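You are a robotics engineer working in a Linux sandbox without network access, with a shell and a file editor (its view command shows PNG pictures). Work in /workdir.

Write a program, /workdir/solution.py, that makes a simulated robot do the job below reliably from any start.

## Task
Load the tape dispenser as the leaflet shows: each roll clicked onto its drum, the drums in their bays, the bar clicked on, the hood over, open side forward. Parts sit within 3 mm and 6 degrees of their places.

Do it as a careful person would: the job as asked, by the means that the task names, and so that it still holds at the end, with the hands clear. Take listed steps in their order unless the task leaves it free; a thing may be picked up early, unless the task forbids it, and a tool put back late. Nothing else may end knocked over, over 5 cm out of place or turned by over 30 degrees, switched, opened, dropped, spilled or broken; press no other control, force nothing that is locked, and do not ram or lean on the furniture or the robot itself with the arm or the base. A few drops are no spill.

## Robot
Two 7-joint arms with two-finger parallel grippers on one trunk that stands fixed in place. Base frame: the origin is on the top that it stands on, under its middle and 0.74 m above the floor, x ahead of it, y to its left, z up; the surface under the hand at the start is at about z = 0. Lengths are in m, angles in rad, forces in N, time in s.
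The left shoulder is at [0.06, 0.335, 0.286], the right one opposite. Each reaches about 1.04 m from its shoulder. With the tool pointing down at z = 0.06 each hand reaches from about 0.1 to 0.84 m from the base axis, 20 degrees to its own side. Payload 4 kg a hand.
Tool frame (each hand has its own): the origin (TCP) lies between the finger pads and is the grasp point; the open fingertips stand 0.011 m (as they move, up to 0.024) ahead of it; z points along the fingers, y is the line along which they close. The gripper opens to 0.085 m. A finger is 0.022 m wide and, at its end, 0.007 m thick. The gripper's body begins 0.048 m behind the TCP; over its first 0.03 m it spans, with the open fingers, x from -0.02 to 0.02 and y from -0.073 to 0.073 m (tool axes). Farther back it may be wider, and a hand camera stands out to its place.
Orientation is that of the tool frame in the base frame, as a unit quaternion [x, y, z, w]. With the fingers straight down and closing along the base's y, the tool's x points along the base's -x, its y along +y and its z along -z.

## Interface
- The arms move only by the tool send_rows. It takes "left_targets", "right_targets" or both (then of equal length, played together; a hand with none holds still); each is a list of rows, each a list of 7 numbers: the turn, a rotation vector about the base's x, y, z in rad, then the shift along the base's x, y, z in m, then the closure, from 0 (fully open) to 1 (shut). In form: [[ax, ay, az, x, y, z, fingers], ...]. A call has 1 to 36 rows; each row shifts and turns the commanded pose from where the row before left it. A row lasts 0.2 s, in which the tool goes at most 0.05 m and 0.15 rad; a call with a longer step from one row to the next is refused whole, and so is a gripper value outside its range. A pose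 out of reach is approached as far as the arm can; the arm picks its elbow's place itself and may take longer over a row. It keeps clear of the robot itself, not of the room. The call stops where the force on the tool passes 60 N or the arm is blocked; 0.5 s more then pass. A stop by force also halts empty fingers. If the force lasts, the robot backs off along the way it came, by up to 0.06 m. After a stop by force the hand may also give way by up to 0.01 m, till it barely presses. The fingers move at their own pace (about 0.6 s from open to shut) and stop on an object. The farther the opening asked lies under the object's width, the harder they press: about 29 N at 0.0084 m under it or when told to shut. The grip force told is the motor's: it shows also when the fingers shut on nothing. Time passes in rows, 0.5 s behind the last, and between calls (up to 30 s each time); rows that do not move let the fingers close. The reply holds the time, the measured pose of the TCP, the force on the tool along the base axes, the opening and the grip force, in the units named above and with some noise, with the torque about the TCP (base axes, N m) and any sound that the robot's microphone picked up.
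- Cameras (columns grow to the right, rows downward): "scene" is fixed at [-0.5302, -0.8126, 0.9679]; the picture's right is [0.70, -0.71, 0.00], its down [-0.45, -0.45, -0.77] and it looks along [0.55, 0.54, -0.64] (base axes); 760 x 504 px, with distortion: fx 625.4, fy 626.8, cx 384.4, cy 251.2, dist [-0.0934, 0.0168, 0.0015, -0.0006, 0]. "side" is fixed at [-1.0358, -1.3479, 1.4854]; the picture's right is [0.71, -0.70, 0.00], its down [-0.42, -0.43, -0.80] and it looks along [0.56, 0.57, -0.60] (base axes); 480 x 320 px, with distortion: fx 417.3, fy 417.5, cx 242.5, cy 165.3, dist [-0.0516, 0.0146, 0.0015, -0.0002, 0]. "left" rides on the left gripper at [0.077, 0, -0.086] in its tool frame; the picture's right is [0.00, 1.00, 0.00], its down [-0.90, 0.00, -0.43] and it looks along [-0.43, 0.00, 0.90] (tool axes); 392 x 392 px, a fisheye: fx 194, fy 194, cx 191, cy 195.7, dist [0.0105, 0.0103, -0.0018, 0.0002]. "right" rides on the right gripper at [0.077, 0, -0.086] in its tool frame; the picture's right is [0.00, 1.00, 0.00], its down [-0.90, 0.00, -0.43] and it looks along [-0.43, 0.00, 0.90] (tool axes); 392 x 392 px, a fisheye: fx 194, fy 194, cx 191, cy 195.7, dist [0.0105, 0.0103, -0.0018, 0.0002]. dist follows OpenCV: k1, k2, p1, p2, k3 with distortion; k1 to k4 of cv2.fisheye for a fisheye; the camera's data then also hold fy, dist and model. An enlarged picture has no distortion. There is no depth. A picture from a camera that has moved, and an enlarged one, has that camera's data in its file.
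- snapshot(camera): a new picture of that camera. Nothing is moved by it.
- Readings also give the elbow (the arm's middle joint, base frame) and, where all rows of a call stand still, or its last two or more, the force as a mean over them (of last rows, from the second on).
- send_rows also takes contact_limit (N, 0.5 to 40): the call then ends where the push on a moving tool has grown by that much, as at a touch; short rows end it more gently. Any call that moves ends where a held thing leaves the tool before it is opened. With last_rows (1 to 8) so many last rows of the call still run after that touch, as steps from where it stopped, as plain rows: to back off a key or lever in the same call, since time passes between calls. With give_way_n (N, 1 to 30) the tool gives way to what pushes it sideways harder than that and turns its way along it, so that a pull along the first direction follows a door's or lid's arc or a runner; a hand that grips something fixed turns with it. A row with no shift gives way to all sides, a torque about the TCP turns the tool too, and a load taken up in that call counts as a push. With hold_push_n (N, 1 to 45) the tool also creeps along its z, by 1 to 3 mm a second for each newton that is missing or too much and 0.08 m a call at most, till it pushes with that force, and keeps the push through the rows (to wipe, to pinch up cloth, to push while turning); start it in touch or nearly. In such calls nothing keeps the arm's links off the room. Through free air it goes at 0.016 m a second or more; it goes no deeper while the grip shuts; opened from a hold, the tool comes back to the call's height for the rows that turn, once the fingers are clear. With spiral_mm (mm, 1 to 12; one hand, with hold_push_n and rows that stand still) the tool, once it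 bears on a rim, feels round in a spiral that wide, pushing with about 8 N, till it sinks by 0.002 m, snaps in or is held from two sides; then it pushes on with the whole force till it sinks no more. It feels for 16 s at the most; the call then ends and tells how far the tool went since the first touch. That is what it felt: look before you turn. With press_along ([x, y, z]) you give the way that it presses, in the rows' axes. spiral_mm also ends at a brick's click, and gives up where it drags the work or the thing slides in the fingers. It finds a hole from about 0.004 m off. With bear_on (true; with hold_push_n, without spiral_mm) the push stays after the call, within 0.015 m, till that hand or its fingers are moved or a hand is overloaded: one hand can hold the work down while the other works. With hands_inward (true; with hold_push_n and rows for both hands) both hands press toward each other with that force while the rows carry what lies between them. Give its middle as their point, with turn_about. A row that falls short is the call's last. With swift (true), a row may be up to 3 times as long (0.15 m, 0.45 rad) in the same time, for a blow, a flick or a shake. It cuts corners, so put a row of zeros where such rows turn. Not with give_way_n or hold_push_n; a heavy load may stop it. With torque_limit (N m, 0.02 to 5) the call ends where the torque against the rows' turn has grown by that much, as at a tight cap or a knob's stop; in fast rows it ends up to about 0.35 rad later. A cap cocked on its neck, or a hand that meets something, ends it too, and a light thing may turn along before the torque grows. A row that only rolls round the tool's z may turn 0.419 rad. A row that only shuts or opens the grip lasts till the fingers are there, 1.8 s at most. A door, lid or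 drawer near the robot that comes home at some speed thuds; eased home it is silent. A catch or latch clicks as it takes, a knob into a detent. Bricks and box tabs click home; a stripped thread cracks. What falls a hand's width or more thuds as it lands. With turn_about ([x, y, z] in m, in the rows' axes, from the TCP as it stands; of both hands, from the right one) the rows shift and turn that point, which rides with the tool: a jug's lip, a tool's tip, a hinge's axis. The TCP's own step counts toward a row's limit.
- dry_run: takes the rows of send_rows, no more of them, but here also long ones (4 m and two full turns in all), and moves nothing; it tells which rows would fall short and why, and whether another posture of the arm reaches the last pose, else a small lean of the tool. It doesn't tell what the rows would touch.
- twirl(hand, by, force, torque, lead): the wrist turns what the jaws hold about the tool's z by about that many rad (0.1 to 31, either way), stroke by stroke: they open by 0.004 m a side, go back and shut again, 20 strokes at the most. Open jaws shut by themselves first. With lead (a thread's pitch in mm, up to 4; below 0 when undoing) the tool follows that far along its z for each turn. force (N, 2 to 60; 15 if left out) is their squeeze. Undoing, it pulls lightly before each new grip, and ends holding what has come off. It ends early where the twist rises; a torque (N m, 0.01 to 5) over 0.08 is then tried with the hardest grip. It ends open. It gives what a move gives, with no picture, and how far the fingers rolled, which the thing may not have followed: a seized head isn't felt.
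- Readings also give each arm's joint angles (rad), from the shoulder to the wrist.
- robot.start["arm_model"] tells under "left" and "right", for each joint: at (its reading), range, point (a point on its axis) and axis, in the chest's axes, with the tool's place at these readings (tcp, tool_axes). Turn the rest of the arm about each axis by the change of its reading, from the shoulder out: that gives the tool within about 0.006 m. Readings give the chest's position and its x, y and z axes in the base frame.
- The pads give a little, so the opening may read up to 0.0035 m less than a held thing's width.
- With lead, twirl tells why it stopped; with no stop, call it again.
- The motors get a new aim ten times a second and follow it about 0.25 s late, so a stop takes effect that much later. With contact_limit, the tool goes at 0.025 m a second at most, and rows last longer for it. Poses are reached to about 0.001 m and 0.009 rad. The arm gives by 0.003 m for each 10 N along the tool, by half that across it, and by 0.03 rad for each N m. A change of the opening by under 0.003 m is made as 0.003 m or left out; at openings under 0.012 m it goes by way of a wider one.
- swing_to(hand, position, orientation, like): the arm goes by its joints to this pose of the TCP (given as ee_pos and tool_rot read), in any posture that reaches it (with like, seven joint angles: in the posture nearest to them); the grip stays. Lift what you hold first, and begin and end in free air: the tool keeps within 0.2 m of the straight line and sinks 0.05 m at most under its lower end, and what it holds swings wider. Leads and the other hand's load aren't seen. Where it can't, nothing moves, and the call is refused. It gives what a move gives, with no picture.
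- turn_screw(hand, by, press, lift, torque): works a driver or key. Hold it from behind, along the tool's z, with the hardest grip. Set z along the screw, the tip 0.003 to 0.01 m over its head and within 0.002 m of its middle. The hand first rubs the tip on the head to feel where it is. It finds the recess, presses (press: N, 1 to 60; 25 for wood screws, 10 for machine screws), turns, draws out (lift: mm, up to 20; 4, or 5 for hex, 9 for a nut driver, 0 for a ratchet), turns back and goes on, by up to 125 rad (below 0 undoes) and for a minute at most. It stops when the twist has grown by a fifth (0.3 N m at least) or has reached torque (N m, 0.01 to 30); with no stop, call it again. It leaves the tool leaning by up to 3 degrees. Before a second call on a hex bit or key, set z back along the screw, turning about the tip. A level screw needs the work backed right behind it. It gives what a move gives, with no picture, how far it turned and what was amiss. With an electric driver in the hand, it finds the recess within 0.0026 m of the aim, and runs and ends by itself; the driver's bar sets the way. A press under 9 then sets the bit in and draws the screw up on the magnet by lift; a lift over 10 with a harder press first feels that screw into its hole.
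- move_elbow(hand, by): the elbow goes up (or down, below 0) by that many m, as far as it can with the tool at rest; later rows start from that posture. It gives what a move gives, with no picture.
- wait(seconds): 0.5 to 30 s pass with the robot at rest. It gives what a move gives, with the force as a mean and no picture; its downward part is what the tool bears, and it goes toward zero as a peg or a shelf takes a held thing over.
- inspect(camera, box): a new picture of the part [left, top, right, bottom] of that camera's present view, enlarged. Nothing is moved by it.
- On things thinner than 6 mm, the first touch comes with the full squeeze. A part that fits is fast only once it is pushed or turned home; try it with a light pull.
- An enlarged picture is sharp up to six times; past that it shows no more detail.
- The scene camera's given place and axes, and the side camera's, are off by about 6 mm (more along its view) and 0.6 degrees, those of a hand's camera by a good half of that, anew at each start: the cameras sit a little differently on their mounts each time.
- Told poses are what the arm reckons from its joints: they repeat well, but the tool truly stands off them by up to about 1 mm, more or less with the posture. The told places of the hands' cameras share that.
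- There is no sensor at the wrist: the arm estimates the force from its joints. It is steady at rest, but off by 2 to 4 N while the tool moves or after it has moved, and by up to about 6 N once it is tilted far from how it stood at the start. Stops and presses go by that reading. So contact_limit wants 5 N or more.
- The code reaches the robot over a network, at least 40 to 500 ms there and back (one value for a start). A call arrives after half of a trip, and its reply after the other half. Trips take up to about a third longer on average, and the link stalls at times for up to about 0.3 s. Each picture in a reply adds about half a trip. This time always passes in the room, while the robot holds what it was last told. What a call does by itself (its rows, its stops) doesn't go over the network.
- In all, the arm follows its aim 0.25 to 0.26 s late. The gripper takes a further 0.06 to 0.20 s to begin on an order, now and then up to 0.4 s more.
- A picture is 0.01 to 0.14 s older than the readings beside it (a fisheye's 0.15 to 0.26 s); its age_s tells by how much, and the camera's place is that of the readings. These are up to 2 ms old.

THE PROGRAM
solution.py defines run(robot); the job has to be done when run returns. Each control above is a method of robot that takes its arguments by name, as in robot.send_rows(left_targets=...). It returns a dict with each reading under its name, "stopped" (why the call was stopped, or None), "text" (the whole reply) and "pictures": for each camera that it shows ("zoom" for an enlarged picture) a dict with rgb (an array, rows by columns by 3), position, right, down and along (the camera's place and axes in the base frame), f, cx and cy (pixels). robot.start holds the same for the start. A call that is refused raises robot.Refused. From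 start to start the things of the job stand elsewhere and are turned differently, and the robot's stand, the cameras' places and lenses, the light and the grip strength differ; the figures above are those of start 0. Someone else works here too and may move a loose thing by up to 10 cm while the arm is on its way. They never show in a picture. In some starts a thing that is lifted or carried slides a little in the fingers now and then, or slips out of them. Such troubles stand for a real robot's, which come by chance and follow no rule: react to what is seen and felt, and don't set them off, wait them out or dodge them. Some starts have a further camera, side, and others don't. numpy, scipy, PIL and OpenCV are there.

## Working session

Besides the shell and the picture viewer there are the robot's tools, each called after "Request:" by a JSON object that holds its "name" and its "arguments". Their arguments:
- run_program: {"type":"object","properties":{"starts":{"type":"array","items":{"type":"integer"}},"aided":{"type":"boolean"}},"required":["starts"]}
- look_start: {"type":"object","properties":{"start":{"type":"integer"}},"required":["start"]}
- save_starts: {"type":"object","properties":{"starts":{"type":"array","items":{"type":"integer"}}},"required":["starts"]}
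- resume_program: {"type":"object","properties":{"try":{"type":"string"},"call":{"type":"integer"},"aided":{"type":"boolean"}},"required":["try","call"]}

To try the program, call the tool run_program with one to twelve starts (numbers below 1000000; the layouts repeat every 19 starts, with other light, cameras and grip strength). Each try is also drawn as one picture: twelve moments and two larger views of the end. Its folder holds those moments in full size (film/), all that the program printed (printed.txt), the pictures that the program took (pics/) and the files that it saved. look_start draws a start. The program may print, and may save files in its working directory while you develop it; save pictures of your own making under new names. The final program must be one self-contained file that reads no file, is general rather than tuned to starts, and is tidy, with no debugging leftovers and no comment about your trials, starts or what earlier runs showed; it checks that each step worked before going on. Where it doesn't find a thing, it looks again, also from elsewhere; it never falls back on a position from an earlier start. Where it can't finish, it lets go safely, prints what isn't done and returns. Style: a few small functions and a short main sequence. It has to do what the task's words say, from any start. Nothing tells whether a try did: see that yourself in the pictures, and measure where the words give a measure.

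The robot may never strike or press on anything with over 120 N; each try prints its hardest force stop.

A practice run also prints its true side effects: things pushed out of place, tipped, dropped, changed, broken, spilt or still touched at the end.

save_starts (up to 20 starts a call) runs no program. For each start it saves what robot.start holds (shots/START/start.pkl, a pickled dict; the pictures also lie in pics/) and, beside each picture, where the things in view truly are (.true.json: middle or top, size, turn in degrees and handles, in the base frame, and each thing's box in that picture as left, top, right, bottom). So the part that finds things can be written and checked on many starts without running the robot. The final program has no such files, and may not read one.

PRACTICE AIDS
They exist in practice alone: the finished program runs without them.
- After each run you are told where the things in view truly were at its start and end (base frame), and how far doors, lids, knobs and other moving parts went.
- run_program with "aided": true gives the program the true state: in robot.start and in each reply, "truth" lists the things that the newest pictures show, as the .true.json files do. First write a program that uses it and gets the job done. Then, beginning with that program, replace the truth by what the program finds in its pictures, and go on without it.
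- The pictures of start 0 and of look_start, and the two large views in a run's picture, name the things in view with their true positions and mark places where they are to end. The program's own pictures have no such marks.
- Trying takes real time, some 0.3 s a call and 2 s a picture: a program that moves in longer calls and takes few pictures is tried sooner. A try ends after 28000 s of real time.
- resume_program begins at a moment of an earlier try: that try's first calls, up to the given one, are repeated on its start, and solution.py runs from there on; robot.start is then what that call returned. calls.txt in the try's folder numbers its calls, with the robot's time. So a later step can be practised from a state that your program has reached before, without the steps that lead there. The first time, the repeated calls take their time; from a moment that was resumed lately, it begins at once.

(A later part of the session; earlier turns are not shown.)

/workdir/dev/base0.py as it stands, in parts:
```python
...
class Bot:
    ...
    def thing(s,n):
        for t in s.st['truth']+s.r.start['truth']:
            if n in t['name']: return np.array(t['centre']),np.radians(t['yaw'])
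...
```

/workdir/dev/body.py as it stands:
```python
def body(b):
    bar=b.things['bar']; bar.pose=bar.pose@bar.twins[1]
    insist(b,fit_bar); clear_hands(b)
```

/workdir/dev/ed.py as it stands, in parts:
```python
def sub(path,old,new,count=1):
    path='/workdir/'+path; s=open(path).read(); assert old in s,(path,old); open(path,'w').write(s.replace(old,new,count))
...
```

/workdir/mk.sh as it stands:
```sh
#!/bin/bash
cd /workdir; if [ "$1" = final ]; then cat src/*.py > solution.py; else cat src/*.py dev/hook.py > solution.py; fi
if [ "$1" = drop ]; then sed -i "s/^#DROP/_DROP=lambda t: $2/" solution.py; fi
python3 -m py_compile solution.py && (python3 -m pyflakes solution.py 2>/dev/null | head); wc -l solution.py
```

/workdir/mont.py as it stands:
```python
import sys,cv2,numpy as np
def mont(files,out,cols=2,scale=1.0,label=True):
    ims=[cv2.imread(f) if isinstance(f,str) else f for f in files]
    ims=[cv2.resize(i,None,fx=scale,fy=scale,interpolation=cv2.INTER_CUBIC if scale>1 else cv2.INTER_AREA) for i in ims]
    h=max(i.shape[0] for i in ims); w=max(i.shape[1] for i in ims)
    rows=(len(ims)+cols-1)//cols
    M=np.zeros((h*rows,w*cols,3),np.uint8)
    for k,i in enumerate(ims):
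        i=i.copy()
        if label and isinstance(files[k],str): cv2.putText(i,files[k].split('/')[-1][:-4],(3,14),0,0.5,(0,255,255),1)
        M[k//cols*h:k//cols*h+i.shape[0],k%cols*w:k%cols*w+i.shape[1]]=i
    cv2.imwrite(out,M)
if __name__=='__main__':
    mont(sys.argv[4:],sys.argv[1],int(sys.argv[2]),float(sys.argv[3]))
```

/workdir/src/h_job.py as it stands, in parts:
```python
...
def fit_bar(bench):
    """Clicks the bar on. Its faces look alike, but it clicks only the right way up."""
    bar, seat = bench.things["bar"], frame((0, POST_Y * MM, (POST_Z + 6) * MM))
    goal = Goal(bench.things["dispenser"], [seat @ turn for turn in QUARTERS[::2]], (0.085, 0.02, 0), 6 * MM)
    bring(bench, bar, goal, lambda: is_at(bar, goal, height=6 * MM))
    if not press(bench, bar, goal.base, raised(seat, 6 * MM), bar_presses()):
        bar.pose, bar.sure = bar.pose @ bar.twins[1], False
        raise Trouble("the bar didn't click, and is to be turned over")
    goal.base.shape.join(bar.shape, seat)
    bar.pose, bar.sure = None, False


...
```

```bash
cd /workdir; cat src/g_look.py
```

```text
# ---------------------------------------------------------------- looking

# How far a pose may be off: shifts, then turns.
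LYING = np.array([5 * MM, 5 * MM, 2.5 * MM, 0.6 * DEG, 0.6 * DEG, 4 * DEG])
LOOSE = np.array([5 * MM, 5 * MM, 5 * MM, 6 * DEG, 6 * DEG, 7 * DEG])
KNOWN = np.array([1.5 * MM, 1.5 * MM, 1.2 * MM, 0.6 * DEG, 0.6 * DEG, 0.8 * DEG])
IN_HAND = np.array([2.5 * MM, 0.8 * MM, 3 * MM, 2 * DEG, 5 * DEG, 2 * DEG])
HANGING = np.array([0.4 * MM, 0.2 * MM, 3 * MM, 0.1 * DEG, 0.3 * DEG, 2 * DEG])
TUMBLED = LOOSE * (1, 1, 1, 2.2, 2.2, 1.5)
# Shares of a model's edges that are found in a picture.
GOOD_FIT, FAIR_FIT, SURE_FIT = 0.4, 0.5, 0.72


class Bench:
    """The robot, and what is known of the things on the table."""

    def __init__(self, robot):
        self.robot, self.state = robot, dict(robot.start)
        self.hands = [Hand(self, side) for side in SIDES]
        self.mounts = {camera: np.eye(4) for camera in robot.start["pictures"]}
        self.things = make_things()
        self.floor, self.sounds = 0.3, ""
        self.wide_views = [self.view(picture, camera) for camera, picture in robot.start["pictures"].items()]

    def call(self, name, **arguments):
        try:
            reply = getattr(self.robot, name)(**arguments)
        except self.robot.Refused as refusal:
            raise Refusal(str(refusal)) from refusal
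        squeezes = {hand: hand.squeeze for hand in self.hands if hand.load}
        self.state.update(reply)
        self.sounds += str(reply.get("heard") or "")
        for hand, squeeze in squeezes.items():
            hand.track_load(squeeze)
        return reply

    def view(self, picture, camera):
        body = np.vstack([MAST] + [balls for hand in self.hands for balls in (hand.chain.column, hand.body())])
        return View(picture, camera, self.mounts, body)

    def snapshot(self, camera):
        return self.view(self.call("snapshot", camera=camera)["pictures"][camera], camera)

    def foreseen(self, hand):
        """The view that a hand's camera would give now, without a new picture."""
        place = zip(("right", "down", "along", "position"), (hand.pose @ hand.eye)[:3].T)
        return self.view({**self.robot.start["pictures"][hand.side], **dict(place)}, hand.side)

    def zoom(self, hand, thing, rim=0.014):
        """A picture that is filled by the thing and a rim around it."""
        whole = self.foreseen(hand)
        pixels = whole.project(carry(thing.pose, thing.probes))
        pixels = pixels[pixels[:, 0] > -1e3]
        if len(pixels) > 3:
            half = max(np.ptp(pixels, axis=0).max() / 2 + rim * whole.scale(thing.centre), 30)
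            middle = ((pixels.min(0) + pixels.max(0)) / 2).clip(half, whole.size - half)
            if half < 125:
                corners = np.r_[middle - half, middle + half].astype(int).tolist()
                return self.view(self.call("inspect", camera=hand.side, box=corners)["pictures"]["zoom"], hand.side)
        return self.snapshot(hand.side)

    def wall(self):
        """A plane behind the leaflet, which stands with its back to the wall."""
        pose = self.things["leaflet"].pose
        if pose is None:
            return np.array([0, 0, 1, 1.0])
        normal = -pose[:3, 1]
        offsets = [0.1 - normal @ pose[:3, 3]] + [0.11 - normal @ hand.chain.points[1] for hand in self.hands]
        return np.r_[normal, max(offsets)]

    def unhidden(self, thing, points, eye, through=()):
        """Which points have no other thing in front of them."""
        free = np.ones(len(points), bool)
        for other in self.things.values():
            if other is not thing and other.pose is not None and other not in through:
                back = inverse(other.pose)
                free &= ~hidden(other.shape.solids, carry(back, points), carry(back, eye))
        return free


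def match_pose(bench, thing, views, guess, spread, pivot=None, shape=None):
    """The pose near a guess at which a thing fits the views, and the share of its edges that do.

    The pose varies in the axes of the pivot. A seventh value lets a soft ring flatten in the grip.
    """
    shape = shape or thing.shape
    pivot = frame(carry(guess, thing.middle)) if pivot is None else pivot
    local = inverse(pivot) @ guess
    middle = carry(local, thing.middle)

    def pose_at(values):
        return pivot @ frame(values[:3], values[3:6]) @ local

    def place(values, points):
        points = carry(local, points)
        if len(values) > 6:
            points = middle + (points - middle) * (1, 1 - values[6], 1)
        return carry(pivot @ frame(values[:3], values[3:6]), points)

    def edges_in(values, view):
        eye = view.pose[:3, 3]
        edges = shape.visible(carry(inverse(pose_at(values)), eye))
        edges = edges[view.shows(place(values, edges[:, 0]))]
        return edges[bench.unhidden(thing, place(values, edges[:, 0]), eye)]

    values, share = fit(views, edges_in, place, spread)
    sunk = -MM - carry(pose_at(values), thing.shape.skin)[:, 2].min()
    return raised(pose_at(values), max(sunk, 0) if thing.grasps else 0), share


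def best_match(bench, thing, view, spreads, pivot=None, shape=None, heights=(0,)):
    """Corrects a thing's pose, searching ever wider till the fit is sure; tells whether it is there."""
    pose, share = None, GOOD_FIT * thing.clarity
    for (k, spread), height in itertools.product(enumerate(spreads), heights):
        if share < SURE_FIT:
            found, fitting = match_pose(bench, thing, [view], raised(thing.pose, height), spread, pivot, shape)
            if fitting - 0.04 * k > share:
                pose, share = found, fitting - 0.04 * k
    if pose is not None:
        thing.pose = pose
    return pose is not None


def locate(bench, hand, thing, *spreads, heights=(0,)):
    return best_match(bench, thing, bench.zoom(hand, thing), spreads, heights=heights)


def locate_base(bench, hand, base):
    """Tells whether a base is still in its place, unless the hand hides it from its own camera."""
    return share_in_view(bench, base, base.pose, bench.foreseen(hand)) < 0.15 or locate(bench, hand, base, KNOWN, LYING)


def locate_load(bench, hand):
    """Measures how the load sits in the fingers."""
    thing, view = hand.load, bench.zoom(hand, hand.load)
    hand.check_load()
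    pivot = hand.pose @ frame(Z * (tip_reach(hand.opening) - 5 * MM))
    spreads = [IN_HAND * (k, 1, k, 1, k, 1) for k in (1, 3)]
    if thing.soft:
        spreads = [np.r_[spread * (1, 2, 1, 1, 1, 1), 0.03] for spread in spreads]
    elif thing.kind == "hood":
        spreads = [HANGING, HANGING * (1, 1, 3, 1, 1, 1), *spreads]
    found = best_match(bench, thing, view, spreads, pivot, thing.pinched if abs(hand.grip[1, 2]) > 0.9 else None)
    hand.grip = inverse(hand.pose) @ thing.pose
    hand.check_load(unseen=not found)
    hand.felt = thing.pose
    return found


def outlooks(point, distances, eye):
    """Tool poses from which the hand's camera looks at a point."""
    directions = [Z] + [carry(turn @ spin(slope * DEG, Y), Z) for slope in (22, 42) for turn in yaws(40)]
    return np.array([axes_frame(unit(np.cross(d, X)), -d, point + distance * d) @ roll @ frame(-eye[:3, 3])
                     for d in directions for distance in distances for roll in yaws(72)])


def go_look(bench, point, distance, earlier, thing=None, hands=None):
    """Brings a camera to a clear view of a point that differs from the earlier ones."""
    mount = bench.hands[0].eye
    tools = outlooks(point, (distance, 1.45 * distance), mount)
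    eyes = carry(tools, mount[:3, 3])
    cost = 2 * np.linalg.norm(eyes - point, axis=1) / distance
    cost += [4 * np.mean(~bench.unhidden(thing, point + 0.03 * np.array([X, Y, -X, -Y]), eye)) for eye in eyes]
    for view in earlier:
        cost += 2.5 * np.exp(-np.sum((eyes - view.pose[:3, 3]) ** 2, 1) / (0.5 * distance) ** 2)
        cost += 1.5 * np.exp(-apart(tools @ mount, view.pose)[1] ** 2)
    choices = []
    for hand in hands or bench.hands:
        room = Room(hand, other_arm=False)
        effort, joints = room.rate(tools, hand.carried(), least=0.03)
        effort[carry(tools, hand.carried()[:, :3])[..., 2].min(1) < bench.floor + 0.015] = np.inf
        total = cost + 0.5 * effort + 3 * bool(hand.load) + 0.25 * np.abs(joints - hand.joints).max(1)
        choices += [(total[k], hand, joints[k]) for k in np.argsort(total)[:3] if total[k] < np.inf]
    for _, hand, joints in sorted(choices, key=lambda choice: choice[0]):
        load = hand.load
        try:
            travel(hand, joints)
            return hand
        except Trouble:
            if hand.load is not load:
                raise
    return None


def share_in_view(bench, thing, pose, view):
    points = carry(pose, thing.probes)
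    return np.mean(view.shows(points, 12) & bench.unhidden(thing, points, view.pose[:3, 3]))


def in_sight(bench, hand, thing):
    view = bench.foreseen(hand)
    ray = view.pose[:3, 3] - thing.centre
    return share_in_view(bench, thing, thing.pose, view) > 0.8 and np.linalg.norm(ray) < 0.6 and unit(ray)[2] > 0.6


def open_side_votes(bench, hood, pose, view):
    """Evidence for a pose of the hood, against that pose turned about.

    The sheet over the open side ends high up, the back wall at the foot.
    Lines that fall on one another, or on the lid's edges, tell nothing.
    """
    heights = [(-1, 75), (1, 0), (1, 75), (-1, 0), (1, 110), (-1, 110)]
    lines = carry(pose, np.array([lattice(range(-84, 85, 4), [53.5 * side], z) for side, z in heights]) * MM)
    pixels, votes = view.project(lines), 0
    for k, sign in enumerate((1, 1, -1, -1)):
        gaps = cdist(pixels[k], np.delete(pixels, k, 0).reshape(-1, 2)).min(1) / view.scale(pose[:3, 3])
        points = lines[k][(gaps > 6 * MM) & view.shows(lines[k]) & bench.unhidden(hood, lines[k], view.pose[:3, 3])]
        if len(points) > 12:
            edges = np.stack([points, 0 * points + pose[:3, 0]], 1)
            offset, trust = Outline(view, edges, lambda _, places: places, np.zeros(1)).match(3 * MM)
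            votes += sign * np.mean((trust > 0.3) & (np.abs(offset - np.median(offset)) < 0.8 * MM))
    return votes


def judge(bench, thing, views, spread):
    """The pose and share of a fit, and by how much it beats the thing turned about or its look-alikes."""
    pose, share = match_pose(bench, thing, views, thing.pose, spread)
    if thing.kind == "hood":
        votes = sum(open_side_votes(bench, thing, pose, view) for view in views)
        votes += 2 * (apart(pose, thing.last_pose)[0] < 0.04) * pose[:3, 0] @ thing.last_pose[:3, 0]
        return pose @ QUARTERS[0 if votes > 0 else 2], share, 0.1 * abs(votes) / len(views)
    if thing.sided:
        turned, rival = match_pose(bench, thing, views, pose @ QUARTERS[2], spread)
        return pose if share > rival else turned, max(share, rival), abs(share - rival) / 2
    rivals = [match_pose(bench, thing, views, thing.pose, spread, shape=other.shape)[1]
              for other in bench.things.values() if other.soft and thing.soft and other is not thing
              and not (other.identified and thing.identified)]
    return pose, share, share - max(rivals, default=0)


def study(bench, thing, spread, views=None):
    """Checks a supposed pose of a thing in close views; tells whether it is there."""
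    views = views or [bench.zoom(hand, thing) for hand in bench.hands if in_sight(bench, hand, thing)]
    for _ in range(5):
        if len(views) > thing.sided:
            pose, share, lead = judge(bench, thing, views, spread)
            shown = max(share_in_view(bench, thing, pose, view) for view in views)
            if shown < 0.4 or thing.sided and pose[2, 2] < 0.5:
                share = 0
            if share > (FAIR_FIT if len(views) > 1 else SURE_FIT) and lead > 0.1 / len(views):
                thing.pose, thing.sure, thing.identified = pose, True, True
                return True
            if len(views) > 1 and (share < GOOD_FIT * min(1, 0.3 * len(views)) or lead < -0.03):
                break
        if hand := go_look(bench, thing.centre, 0.27, views, thing):
            views.append(bench.zoom(hand, thing))
    return False


def examine(bench, thing):
    """Looks from three sides for a thing that lies near its supposed place, whichever way up."""
    views = []
    for _ in range(3):
        if hand := go_look(bench, thing.centre, 0.27, views, thing):
            views.append(bench.zoom(hand, thing, 0.04))
    count = 3000
    rests = np.array([rest for rest, _ in thing.rests])[RANDOM.integers(len(thing.rests), size=count)]
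    poses = frame(0 * Z, RANDOM.uniform(0, 7, (count, 1)) * Z) @ rests
    shifts = (thing.centre - carry(poses, thing.middle) + RANDOM.normal(size=(count, 3)) * 0.012) * (1, 1, 0)
    if thing.grasps:
        poses[::2, :3, :3] = Rotation.random(count // 2, RANDOM).as_matrix()
        shifts[::2] = thing.centre - carry(poses[::2], thing.middle) + RANDOM.normal(size=(count // 2, 3)) * 0.014
    poses[:, :3, 3] += shifts
    if len(views) > 1:
        guesses = [thing.pose, *rummage(thing.shape, views, poses)]
        thing.pose = max((match_pose(bench, thing, views, pose, LOOSE) for pose in guesses), key=lambda f: f[1])[0]
    return study(bench, thing, LOOSE, views)


def identify(bench, thing, top, heights=()):
    """Tries the likeliest places of a thing in a top view: upright, or fallen onto one of some heights."""
    taken = [other.centre for other in bench.things.values() if other.sure and other.kind == thing.kind]
    rests = [(raised(rest, height), turn) for height in heights for rest, turn in thing.rests]
    found = [(score, pose) for score, pose in top.candidates(thing.shape, rests or thing.rests[:1])
             if all(np.linalg.norm(carry(pose, thing.middle) - centre) > 0.025 for centre in taken)]
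    for score, thing.pose in found[:3]:
        if score > 0.3 * found[0][0] and (examine(bench, thing) if heights else study(bench, thing, LYING)):
            return True
    thing.pose = None
    return False


def known_points(bench):
    """Points on the known things, but for those on which others may lie."""
    known = [t for t in bench.things.values() if t.pose is not None and t.name not in ("dispenser", "board", "hood")]
    return np.vstack([carry(thing.pose, thing.shape.skin) for thing in known] + [-Z])


def sweep(bench, points, distance):
    """Wide pictures of some points, each from a new side."""
    views = []
    for point in points:
        if hand := go_look(bench, point, distance, views):
            views.append(bench.snapshot(hand.side))
    return views


def table_points(bench, offsets):
    return [carry(bench.things["leaflet"].pose, (x, -0.28, 0)) for x in offsets]


def find_nearby(bench, thing):
    if thing.centre[2] < 0.11 and study(bench, thing, LOOSE):
        return True
    spot, thing.pose = thing.centre * (1, 1, 0), None
    top = TopView(sweep(bench, [spot] * 4, 0.36), spot[:2] + [[-0.3], [0.3]], known_points(bench))
    return identify(bench, thing, top, (0, 0.016, 0.04, 0.07) if thing.grasps else (0,))


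def find_anywhere(bench, thing):
    views = sweep(bench, table_points(bench, np.arange(-0.6, 0.7, 0.2)), 0.4)
    views += [bench.snapshot(camera) for camera in bench.mounts if camera not in SIDES]
    return identify(bench, thing, TopView(views, TABLE_AREA, known_points(bench)), (0, 0.016))


def find(bench, thing):
    """Looks for a thing that isn't where it was: at that place, near it, then all over the table.

    If it hasn't moved after all, it is hard to make out, and poorer fits will do from then on.
    """
    last = thing.last_pose = thing.last_pose if thing.pose is None else thing.pose
    thing.sure = False
    if not (thing.pose is not None and find_nearby(bench, thing) or find_anywhere(bench, thing)):
        raise Missing(f"the {thing.name} can't be found")
    thing.pose = max((thing.pose @ twin for twin in thing.twins), key=lambda pose: pose[:3, 2] @ last[:3, 2])
    if apart(last, thing.pose)[0] < 4 * MM:
        thing.clarity = max(0.6, thing.clarity - 0.2)


def calibrate(bench, hand):
    """Finds how the camera sits on the hand, from views of the dispenser; takes wide pictures too."""
    dispenser, views, sightings = bench.things["dispenser"], [], []
    points = dispenser.probes[::5]
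    for distance in (0.3, 0.25, 0.36, 0.25, 0.3, 0.25, 0.36, 0.3):
        if len(sightings) < 5 and go_look(bench, dispenser.centre, distance, views, dispenser, [hand]):
            views.append(bench.zoom(hand, dispenser))
            if len(views) < 3:
                bench.wide_views.append(bench.snapshot(hand.side))
            fits = [match_pose(bench, dispenser, views[-1:], dispenser.pose @ turn, LYING * (1, 1, 2, 1, 1, 1))
                    for turn in QUARTERS[:1 if dispenser.sure else 3:2]]
            pose, share = max(fits, key=lambda f: f[1])
            if share > GOOD_FIT and share_in_view(bench, dispenser, pose, views[-1]) > 0.4:
                dispenser.pose, dispenser.sure = pose, True
                sightings.append((views[-1].told, carry(inverse(views[-1].pose) @ pose, points)))
    if len(sightings) < 3:
        raise Trouble(f"the {hand.side} camera got no good views of the dispenser")

    def misses(values):
        mount, pose = frame(values[:3], values[3:6]), dispenser.pose @ frame(values[6:9], values[9:])
        errors = [(carry(told @ mount, seen) - carry(pose, points)).ravel() for told, seen in sightings]
        off_table = pose[2] * (0.2, 0.2, 0, 2)
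        return np.r_[np.concatenate(errors) / len(points) ** 0.5, off_table, 0.1 * values[:3], 0.05 * values[3:6]] / MM

    values = least_squares(misses, np.zeros(12), loss="soft_l1", f_scale=0.1).x
    bench.mounts[hand.side] = frame(values[:3], values[3:6])
    dispenser.pose = dispenser.pose @ frame(values[6:9], values[9:])


def look_round(bench):
    """Takes wide pictures from high up, with the wrists turned three ways."""
    for hand in bench.hands:
        hand.move(raised(hand.pose, max(0.35 - hand.pose[2, 3], 0.01)))
    for hand in bench.hands:
        out = (hand.pose[:3, 3] - hand.chain.points[0])[:2]
        joints = hand.chain.facing(np.arctan2(out[1], out[0]).clip(-1.2, 1.2), 0.12, 1.3)[0]
        for roll in np.array([2.1, 0, -2.1]) * (1 if hand.joints[6] > 0 else -1):
            joints[6] = roll
            travel(hand, joints)
            bench.wide_views.append(bench.snapshot(hand.side))


def get_bearings(bench):
    """Finds the leaflet and the dispenser, and calibrates both hand cameras."""
    look_round(bench)
    top = TopView(bench.wide_views, TABLE_AREA, -Z[None])
    views = [view for view in bench.wide_views if view.camera in SIDES]
    for thing in (bench.things["leaflet"], bench.things["dispenser"]):
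        fits = [(score, *match_pose(bench, thing, views, pose, LYING))
                for score, pose in top.candidates(thing.shape, thing.rests)]
        if not fits:
            raise Missing(f"the {thing.name} can't be found")
        thing.pose, thing.sure = max(fits, key=lambda f: f[0] * f[2] ** 2)[1], False
    bench.floor = 0.155
    for hand in bench.hands:
        calibrate(bench, hand)


def survey(bench):
    """Finds the things on the table that aren't known yet."""
    things, carton = bench.things, bench.things["carton"]
    bench.wide_views += sweep(bench, table_points(bench, (-0.55, -0.4, 0.5)), 0.4)
    top = TopView(bench.wide_views, TABLE_AREA, known_points(bench))
    for score, pose in top.candidates(carton.shape, carton.rests)[:1]:
        carton.pose = pose if score > 0.15 else None
    loose = [t for t in things.values() if t.pose is None and t is not carton and not t.pinched]
    for thing in [t for t in loose if not identify(bench, t, top)]:
        find(bench, thing)
    bench.floor = 0.145
```

```bash
cd /workdir; cat src/c_vision.py src/d_search.py; python3 mont.py view/m.png 3 0.8 runs/049_start76/f017.jpg runs/049_start76/f020.jpg runs/049_start76/f021.jpg
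```

```text
# ---------------------------------------------------------------- pictures

def camera_pose(picture):
    axes = np.column_stack([picture["right"], picture["down"], picture["along"]])
    return frame(picture["position"], Rotation.from_matrix(axes).as_rotvec())


class View:
    """A picture with its camera, and the balls of the robot that may be in the way."""

    def __init__(self, picture, camera, mounts, body):
        self.rgb, self.camera, self.mounts = picture["rgb"], camera, mounts
        self.told = camera_pose(picture)
        self.focal = np.array([picture["f"], picture.get("fy", picture["f"])])
        self.middle = np.array([picture["cx"], picture["cy"]])
        self.model, self.lens = picture.get("model"), picture.get("dist")
        self.size = np.array(self.rgb.shape[1::-1])
        self.body = body[np.linalg.norm(body[:, :3] - picture["position"], axis=1) > body[:, 3] + 0.02]
        self.cache = {}

    @property
    def pose(self):
        return self.told @ self.mounts[self.camera]

    def project(self, points):
        """Pixels of the points; far outside the picture for those that the lens doesn't take in."""
        pose = self.pose
        local = (points - pose[:3, 3]) @ pose[:3, :3]
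        flat = local[..., :2] / np.maximum(local[..., 2:], 1e-6)
        square = np.sum(flat * flat, -1, keepdims=True).clip(1e-12, 9)
        if self.model == "fisheye":
            angle = np.arctan(np.sqrt(square))
            flat = flat * angle * np.polyval([*self.lens[::-1], 1], angle * angle) / np.sqrt(square)
        elif self.model:
            k1, k2, p1, p2, k3 = self.lens
            skew = np.array([p2, p1])
            flat = flat * (np.polyval([k3, k2, k1, 1], square) + 2 * flat @ skew[:, None]) + square * skew
        return np.where(square < 3.5, flat * self.focal + self.middle, -1e4)

    def shows(self, points, margin=3):
        """Which points are in the picture and not behind the robot."""
        pixels = self.project(points)
        shown = np.all((pixels > margin) & (pixels < self.size - 1 - margin), 1)
        eye = self.pose[:3, 3]
        rays, centres = points[shown] - eye, self.body[:, :3] - eye
        along = unit(rays) @ centres.T
        gap = self.body[:, 3] ** 2 - np.sum(centres * centres, 1) + along ** 2
        front = along - np.sqrt(gap.clip(0)) < np.linalg.norm(rays, axis=1, keepdims=True)
        shown[shown] = ~np.any((gap > 0) & (along > 0) & front, 1)
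        return shown

    def edge_field(self, blur):
        """The structure tensor of the picture, with the level of its grain."""
        if blur not in self.cache:
            self.cache[blur] = edge_tensor(self.rgb.astype(np.float32), blur)
        return self.cache[blur]

    def edge_pull(self, width):
        """The directions of the picture's edges, smeared over so many pixels."""
        tensor, grain = self.edge_field(1.2)
        return cv2.GaussianBlur(tensor[..., 1:] / (tensor[..., :1] + 8 * grain), (0, 0), max(0.8, width))

    def scale(self, point):
        """Pixels for each metre at a point."""
        return self.focal[0] / np.linalg.norm(point - self.pose[:3, 3])


def edge_tensor(image, blur):
    """For each pixel the edge's energy and its direction, as cosine and sine of twice the angle."""
    image = cv2.GaussianBlur(image, (0, 0), blur)
    across, down = cv2.Sobel(image, -1, 1, 0), cv2.Sobel(image, -1, 0, 1)
    xx, yy, xy = (cv2.transform(product, np.ones((1, 3), np.float32))
                  for product in (across * across, down * down, across * down))
    return np.dstack([xx + yy, xx - yy, 2 * xy]), float(np.median((xx + yy)[::3, ::3])) + 1e-6


def sample(image, pixels):
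    pixels = pixels.astype(np.float32)
    return cv2.remap(image, pixels[..., 0], pixels[..., 1], cv2.INTER_LINEAR)


def doubled(normals):
    return np.stack([normals[..., 0] ** 2 - normals[..., 1] ** 2, 2 * normals[..., 0] * normals[..., 1]], -1)


# ---------------------------------------------------------------- fitting a model to close views

class Outline:
    """The edges of a model in one view, and how they move there with the model's parameters."""

    def __init__(self, view, edges, place, values):
        self.view = view
        points = place(values, edges[:, 0])
        self.pixels = view.project(points)
        along = unit(view.project(place(values, edges[:, 0] + 0.1 * MM * edges[:, 1])) - self.pixels)
        self.normals = along[:, ::-1] * (1, -1)
        self.rates = np.stack([(view.project(place(values + nudge, edges[:, 0])) - self.pixels) / 1e-5
                               for nudge in 1e-5 * np.eye(len(values))], -1).clip(-1e5, 1e5)
        self.scale = view.scale(points.mean(0))

    def support(self, steps, slack):
        """How well the picture's edges bear out each of many steps of the parameters."""
        field = self.view.edge_pull(slack * self.scale)
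        some = slice(None, None, 1 + len(self.pixels) // 250)
        pixels = self.pixels[some] + np.moveaxis(self.rates[some] @ steps.T, -1, 0)
        return np.sum(sample(field, pixels) * doubled(self.normals[some]), (1, 2)) * some.step

    def match(self, reach):
        """Offset (m) of the nearest like edge across each sample, and the trust in it."""
        tensor, grain = self.view.edge_field(1.0)
        span = max(2.0, round(reach * self.scale))
        offsets = np.arange(-span, span + 0.1, 0.5)
        line = sample(tensor, self.pixels[:, None] + offsets[:, None] * self.normals[:, None])
        response = np.sum(line[..., 1:] * doubled(self.normals)[:, None], -1)
        before, here, after = response[:, :-2], response[:, 1:-1], response[:, 2:]
        trust = (here / (line[:, 1:-1, 0] + 6 * grain) * (here >= before) * (here > after)).clip(0)
        merit = trust * np.exp(-0.7 * (offsets[1:-1] / span) ** 2) * here.clip(1e-9) ** 0.15
        best = np.arange(len(merit)), merit.argmax(1)
        vertex = (before - after)[best] / (before - 2 * here + after)[best].clip(None, -1e-9)
        return (offsets[1:-1][best[1]] + 0.25 * vertex.clip(-1, 1)) / self.scale, trust[best]


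def fit(views, edges_in, place, spread):
    """The parameters that lay a model's edges on those of the pictures, and the share that fits.

    place(values, points) puts model points into the room; spread tells how far each value
    may be from zero. A random search that narrows is followed by robust least squares.
    """
    def outlines(values):
        return [Outline(view, edges, place, values) for view, edges in shown if len(edges) > 5]

    values, cover = np.zeros(len(spread)), np.diag(spread ** 2)
    shown = [(view, edges_in(values, view)) for view in views]
    for slack in (2.0, 1.5, 1.1, 0.8, 0.6, 0.4):
        if not (lines := outlines(values)):
            return values, 0.0
        steps = np.vstack([0 * values, RANDOM.multivariate_normal(0 * values, cover, 1200)])
        merit = sum(line.support(steps, slack * MM) for line in lines)
        merit *= np.exp(-0.02 * np.mean(((values + steps) / spread) ** 2, 1))
        best = steps[np.argsort(-merit)[:24]]
        cover = 1.5 * np.cov(best.T) + 0.08 * cover
        values = values + best[0]
    shown = [(view, edges_in(values, view)) for view in views]
    for reach in (2.0, 1.5, 1.0, 1.0, 0.8):
        if not (lines := outlines(values)):
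            return values, 0.0
        values, share = refine(lines, values, spread, reach)
    return values, share


def refine(lines, values, spread, reach):
    """Moves the outlines onto like edges within so many mm; gives the new values and the share that fits."""
    rates = np.vstack([np.einsum("ni,nij->nj", k.normals, k.rates) / k.scale for k in lines])
    offset, trust = np.hstack([line.match(reach * MM) for line in lines])
    pixel = np.hstack([np.full(len(k.pixels), max(1 / k.scale, 0.3 * MM)) for k in lines])
    step = 0 * values
    for _ in range(5):
        weight = trust ** 2 / (pixel ** 2 * reach + (offset - rates @ step) ** 2) / 8
        step = np.linalg.solve(rates.T @ (rates * weight[:, None]) + np.diag(spread ** -2.0),
                               rates.T @ (weight * offset) - values / spread ** 2)
    return values + step, float(np.mean((trust > 0.4) & (np.abs(offset - rates @ step) < 0.25 * MM + 0.7 * pixel)))


# ---------------------------------------------------------------- searching the table

CELL = 4 * MM
TABLE_AREA = np.array([[-0.3, -1.1], [1.25, 1.1]])
# Red over green, green over blue and brightness, as logarithms against the table: mean, then spread.
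COLOURS = {"teal": ((-0.22, -0.03, -0.45), (0.09, 0.07, 0.45)), "wood": ((0.19, 0.29, 0), (0.07, 0.09, 0.3)),
           "yellow": ((0.2, 0.85, -0.15), (0.12, 0.3, 0.4)), "red": ((0.75, 0.13, -0.4), (0.3, 0.16, 0.45)),
           "blue": ((-0.2, -0.38, -0.3), (0.2, 0.14, 0.4)), "cream": ((0, 0.03, 0.36), (0.06, 0.06, 0.18)),
           "steel": ((-0.02, -0.02, 0.4), (0.06, 0.06, 0.3)), "black": ((0, 0, -1.0), (0.08, 0.08, 0.4))}


def table_tint(view):
    """The picture as logarithms against the colour of the table."""
    spots = np.array(lattice(np.arange(0, 0.7, 0.015), np.arange(-0.6, 0.6, 0.015), 0))
    spots = spots[view.shows(spots)]
    image = np.log(view.rgb.astype(np.float32) + 8)
    seen = sample(image, view.project(spots)[None])[0] if len(spots) > 60 else image[::4, ::4].reshape(-1, 3)
    greys = seen[np.ptp(seen, axis=1) <= np.median(np.ptp(seen, axis=1)) + 0.05]
    return image - np.median(greys, 0)


def likeness(tint, colour):
    mean, spread = map(np.array, COLOURS[colour])
    mix = np.array([[1, -1, 0], [0, 1, -1], [1 / 3] * 3])
    off = cv2.transform(tint, np.c_[mix, -mean] / spread[:, None])
    return cv2.exp(cv2.transform(off * off, np.full((1, 3), -0.5)))


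def unclaimed(view, points):
    """An image that is 0 where these points lie, and 1 elsewhere."""
    pixels = view.project(points).round().astype(int)
    columns, rows = pixels[np.all((pixels >= 0) & (pixels < view.size), 1)].T
    image = np.ones(view.size[::-1], np.float32)
    image[rows, columns] = 0
    return cv2.erode(image, np.ones((5, 5)))


class TopView:
    """Maps of edges and colours at any height over the table, merged from several views.

    Parts of the pictures that show known things, given by points on them, are left out.
    """

    def __init__(self, views, area, known):
        self.views, self.corner = views, area[0]
        self.tints = [table_tint(view) for view in views]
        self.masks = [unclaimed(view, known) for view in views]
        self.coarse = np.ceil((area[1] - area[0]) / (4 * CELL)).astype(int)
        self.layers = {}

    def layer(self, level):
        """The maps at one height, in per cent."""
        if level not in self.layers:
            xs, ys = (self.corner[k] + (4 * np.arange(self.coarse[k]) + 1.5) * CELL for k in (0, 1))
            points = np.array(lattice(xs, ys, level * CELL))
            total, weights = 0, 0.05
            for view, tint, mask in zip(self.views, self.tints, self.masks):
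                rays = view.pose[:3, 3] - points
                blur = np.linalg.norm(rays, axis=1) / view.focal[0] / unit(rays)[:, 2].clip(0.05) ** 0.5
                weight = view.shows(points) / (1 + (blur / CELL) ** 4) * (1 if view.camera in SIDES else 0.25)
                pixels = self.refined(view.project(points))
                weight = self.refined(cv2.erode(weight.reshape(self.coarse), None)) * sample(mask, pixels)
                total = total + weight[..., None] * self.features(sample(tint, pixels))
                weights = weights + weight
            self.layers[level] = np.moveaxis(100 * total / weights[..., None], -1, 0).round().astype(np.int8, order="C")
        return self.layers[level]

    def refined(self, coarse):
        return cv2.resize(coarse.reshape(*self.coarse, -1).astype(np.float32), None, fx=4, fy=4)

    @staticmethod
    def features(image):
        tensor, _ = edge_tensor(image, 0.6)
        edges = cv2.GaussianBlur(tensor[..., 1:] / (tensor[..., :1] + 0.08), (0, 0), 0.7)
        return cv2.merge([edges] + [likeness(image, colour) for colour in COLOURS])

    def gathered(self, points, channel, weights):
        """For every place on the table, the weighted sum of a map at these offsets from it."""
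        total = np.zeros(4 * self.coarse, np.float32)
        for (i, j, level), weight in zip(np.round(points / CELL).astype(int), weights):
            rows, columns = (np.s_[max(0, -k):max(0, n - max(0, k))] for k, n in zip((i, j), total.shape))
            source = self.layer(level)[channel][max(0, i):, max(0, j):]
            target = total[rows, columns]
            target += np.float32(weight / 100) * source[:target.shape[0], :target.shape[1]]
        return total

    def scores(self, shape, pose):
        edges = shape.visible(carry(inverse(pose), 5 * Z + 0.01 * X))
        edges = edges[np.abs(edges[:, 1] @ pose[2, :3]) < 0.5]
        edges = edges[np.linspace(0, len(edges) - 1, 70).astype(int)]
        places, normals = carry(pose, edges[:, 0]), unit(edges[:, 1] @ pose[:2, :3].T) * (1, -1)
        outline = sum(self.gathered(places, k, doubled(normals)[:, k] / len(edges)) for k in (0, 1))
        tones = [self.gathered(carry(pose, points), 2 + list(COLOURS).index(colour), [1 / len(points)] * len(points))
                 for colour, points in shape.paint.items()]
        return outline.clip(0) * np.prod(tones, 0) ** (1 / len(tones))

    def candidates(self, shape, rests, count=6):
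        """The likeliest poses of a shape, with their scores."""
        step = min(0.3, 1.6 * CELL / np.linalg.norm(shape.skin[:, :2], axis=1).max())
        poses = [spin(yaw) @ rest for rest, turn in rests
                 for yaw in np.linspace(0, turn, int(turn / step) + 1, endpoint=False)]
        poses = [frame(-carry(pose, shape.skin.mean(0)) * (1, 1, 0)) @ pose for pose in poses]
        best, which = np.zeros(4 * self.coarse, np.float32), np.zeros(4 * self.coarse, int)
        for k, pose in enumerate(poses):
            score = self.scores(shape, pose)
            which[score > best] = k
            best = np.maximum(best, score)
        peaks = np.argwhere((best == cv2.dilate(best, np.ones((15, 15)))) & (best > 0.004))
        peaks = sorted(map(tuple, peaks), key=lambda peak: -best[peak])[:count]
        return [(float(best[p]), frame([*self.corner + np.array(p) * CELL, 0]) @ poses[which[p]]) for p in peaks]


def resemblance(shape, view, tint, poses, slack):
    """For each of many poses, how well a shape's edges and colours suit a view, given some slack."""
    width = slack * view.scale(carry(poses, shape.skin.mean(0)).mean(0))
    edges = shape.creases[RANDOM.choice(len(shape.creases), 90)]
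    pixels = view.project(carry(poses, edges[:, 0]))
    along = unit(view.project(carry(poses, edges[:, 0] + MM * edges[:, 1])) - pixels)
    outline = -np.sum(sample(view.edge_pull(width), pixels) * doubled(along), -1).mean(1)
    tones = [sample(cv2.GaussianBlur(likeness(tint, colour), (0, 0), width), view.project(carry(poses, points))).mean(1)
             for colour, points in shape.paint.items()]
    return np.log(outline.clip(0) + 0.05) + np.mean(np.log(np.array(tones) + 0.05), 0)


def rummage(shape, views, poses):
    """Lets many rough poses of a shape creep to what the views show, and gives the few best."""
    tints, middle = [table_tint(view) for view in views], frame(shape.skin.mean(0))
    size = np.linalg.norm(shape.skin - middle[:3, 3], axis=1).max()
    for kept, slack in ((600, 5), (300, 5), (200, 4), (120, 3.5), (80, 3), (50, 2.5), (30, 2), (16, 1.5), (8, 1)):
        steps = RANDOM.normal(size=(2, len(poses), max(1, 3000 // len(poses)), 3)) * slack * MM
        steps[:, :, 0] = 0
        tried = poses[:, None] @ middle @ frame(steps[0], 1.5 * steps[1] / size) @ inverse(middle)
        merit = sum(resemblance(shape, view, tint, tried.reshape(-1, 4, 4), slack * MM)
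                    for view, tint in zip(views, tints)).reshape(len(poses), -1)
        best = np.argsort(-merit.max(1))[:kept]
        poses = tried[best, merit.argmax(1)[best]]
    return poses
```

View /workdir/view/m.png

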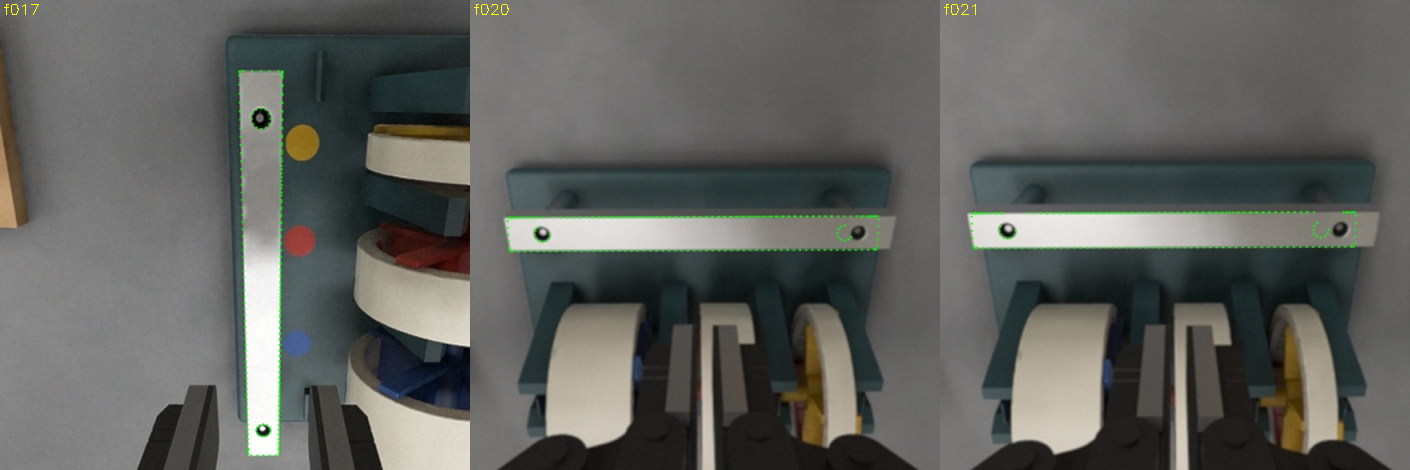

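```bash
cd /workdir; python3 - <<'E'
exec(open('/workdir/dev/ed.py').read())
sub(H,"        bar.pose, bar.sure = bar.pose @ bar.twins[1], False\n","        bar.pose = bar.pose @ bar.twins[1]\n")
sub(G,"        if len(views) > thing.sided:\n","        if len(views) > (thing.sided or thing.clarity < 1):\n")
E
tail -c 200 src/f_hand.py | cat -A | tail -4; for f in src/*.py; do echo $f $(tail -n 3 $f | grep -c '^$'); done; head -3 src/g_look.py
python3 dev/res.py 048_start76 653.2 dev/body.py; grep -n "^ *340 " runs/048_start76/calls.txt
```

```text
        hand.shunned.append(hand.chain.forward(goal)[0][0])$
        raise$
$
$
src/a_shapes.py 2
src/b_arm.py 2
src/c_vision.py 2
src/d_search.py 1
src/e_things.py 2
src/f_hand.py 2
src/g_look.py 2
src/h_job.py 0
# ---------------------------------------------------------------- looking

# How far a pose may be off: shifts, then turns.
048_start76 call 340 at 653.2
340:340 653.2 s send_rows
```

```bash
cd /workdir; echo >> src/d_search.py; tail -n 4 src/d_search.py | cat -A; python3 dev/res.py 048_start76 653.2 dev/body.py
```

```text
        poses = tried[best, merit.argmax(1)[best]]$
    return poses$
$
$
048_start76 call 340 at 653.2
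```

Request:
{"name": "resume_program", "arguments": {"try": "048_start76", "call": 340, "aided": true}}

```text
start 76: the program ran to its end; ended at 991 s after 180 calls; force stops 0; side effects: none; picture: runs/050_start76/film.png
truly, at the start (base frame, m): bench tape dispenser middle [0.244, -0.004, 0.042], turned 168.0 degrees; yellow drum middle [0.416, 0.412, 0.023], turned -105.0 degrees; red drum middle [0.389, 0.314, 0.029], turned -105.0 degrees; blue drum middle [0.362, 0.216, 0.035], turned -105.0 degrees; clear dust hood middle [0.394, -0.314, 0.068], turned -96.0 degrees; narrow tape roll middle [0.22, 0.457, 0.006], turned -78.0 degrees; medium tape roll middle [0.194, 0.219, 0.012], turned 33.0 degrees; wide tape roll middle [0.167, -0.235, 0.018], turned -107.0 degrees; tape rest bar middle [0.168, -0.464, 0.006], turned -44.0 degrees; leaflet middle [0.603, 0.048, 0.133], turned -93.0 degrees; loading board middle [0.389, 0.314, 0.007], turned -105.0 degrees
truly, at the end (base frame, m): bench tape dispenser middle [0.244, -0.004, 0.042], turned 168.0 degrees; yellow drum middle [0.299, -0.033, 0.07], turned -102.0 degrees; red drum middle [0.253, -0.022, 0.07], turned -102.0 degrees; blue drum middle [0.193, -0.009, 0.07], turned 78.0 degrees; clear dust hood middle [0.394, -0.314, 0.068], turned -96.0 degrees; narrow tape roll middle [0.299, -0.033, 0.07], turned -102.0 degrees; medium tape roll middle [0.253, -0.022, 0.07], turned 78.0 degrees; wide tape roll middle [0.193, -0.009, 0.07], turned 78.0 degrees; tape rest bar middle [0.259, 0.064, 0.058], turned -12.0 degrees; loading board middle [0.389, 0.314, 0.007], turned -105.0 degrees; leaflet middle [0.603, 0.048, 0.133], turned -93.0 degrees
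673 the bar slipped out; trying again
863 the bar didn't click, and is to be turned over; beginning the step anew
troubles 2
```

```bash
cd /workdir; grep -n "PRINT\|press\|hand_over\|put \|set_down\|offsets\|END" runs/050_start76/log.txt; grep "fit#" runs/050_start76/log.txt | tail -4
```

```text
1:  653.2   offsets bar 534.2 -51.7 179.8
9:  672.8 PRINT the bar slipped out; trying again
48:  735.7   offsets bar 535.6 -52.4 175.2
56:  754.3 hand_over right
66:  778.8 hand_over left
75:  804.0 put bar right
91:  837.6   offsets bar 1.0 -1.4 0.2
92:  837.6 press bar
100:  862.8  -> press click False
101:  862.8 PRINT the bar didn't click, and is to be turned over; beginning the step anew
102:  862.8   offsets bar 1.4 -1.5 179.9
109:  883.9 hand_over right
119:  913.0 hand_over left
129:  940.9 put bar right
144:  969.5   offsets bar 0.6 -0.7 0.5
145:  969.5 press bar
154:  991.0  -> press click True
155:  991.0 END cpu 36.238919696 rss 183
  961.9   fit#48 dispenser r1 share 0.73 d [0.18 0.02 0.58] 0.1deg err [ 1.08 -0.81  1.67] tilt 0.1/0 yaw 167.7/168.0 0.1s
  969.5   fit#49 bar r1 share 0.97 d [-0.45  0.35 -0.74] 0.5deg err [ 0.51 -0.05 -0.1 ] tilt 0.5/0 yaw 167.8/-12.0 0.1s
  980.0   fit#50 dispenser l1 share 0.57 d [ 0.33  0.99 -0.26] 0.1deg err [1.42 0.19 1.41] tilt 0.1/0 yaw 167.8/168.0 0.1s
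  980.0   fit#51 dispenser l1 share 0.54 d [ 0.34  0.98 -0.44] 0.1deg err [1.42 0.17 1.23] tilt 0.1/0 yaw 167.8/168.0 0.1s
```

```bash
cd /workdir; ./mk.sh; df -h /workdir | tail -1; free -m | head -2
```

```text
2108 solution.py
/dev/vda        252G   13G   69G  16% /
               total        used        free      shared  buff/cache   available
Mem:            3984         379        3473          13         385        3605
```

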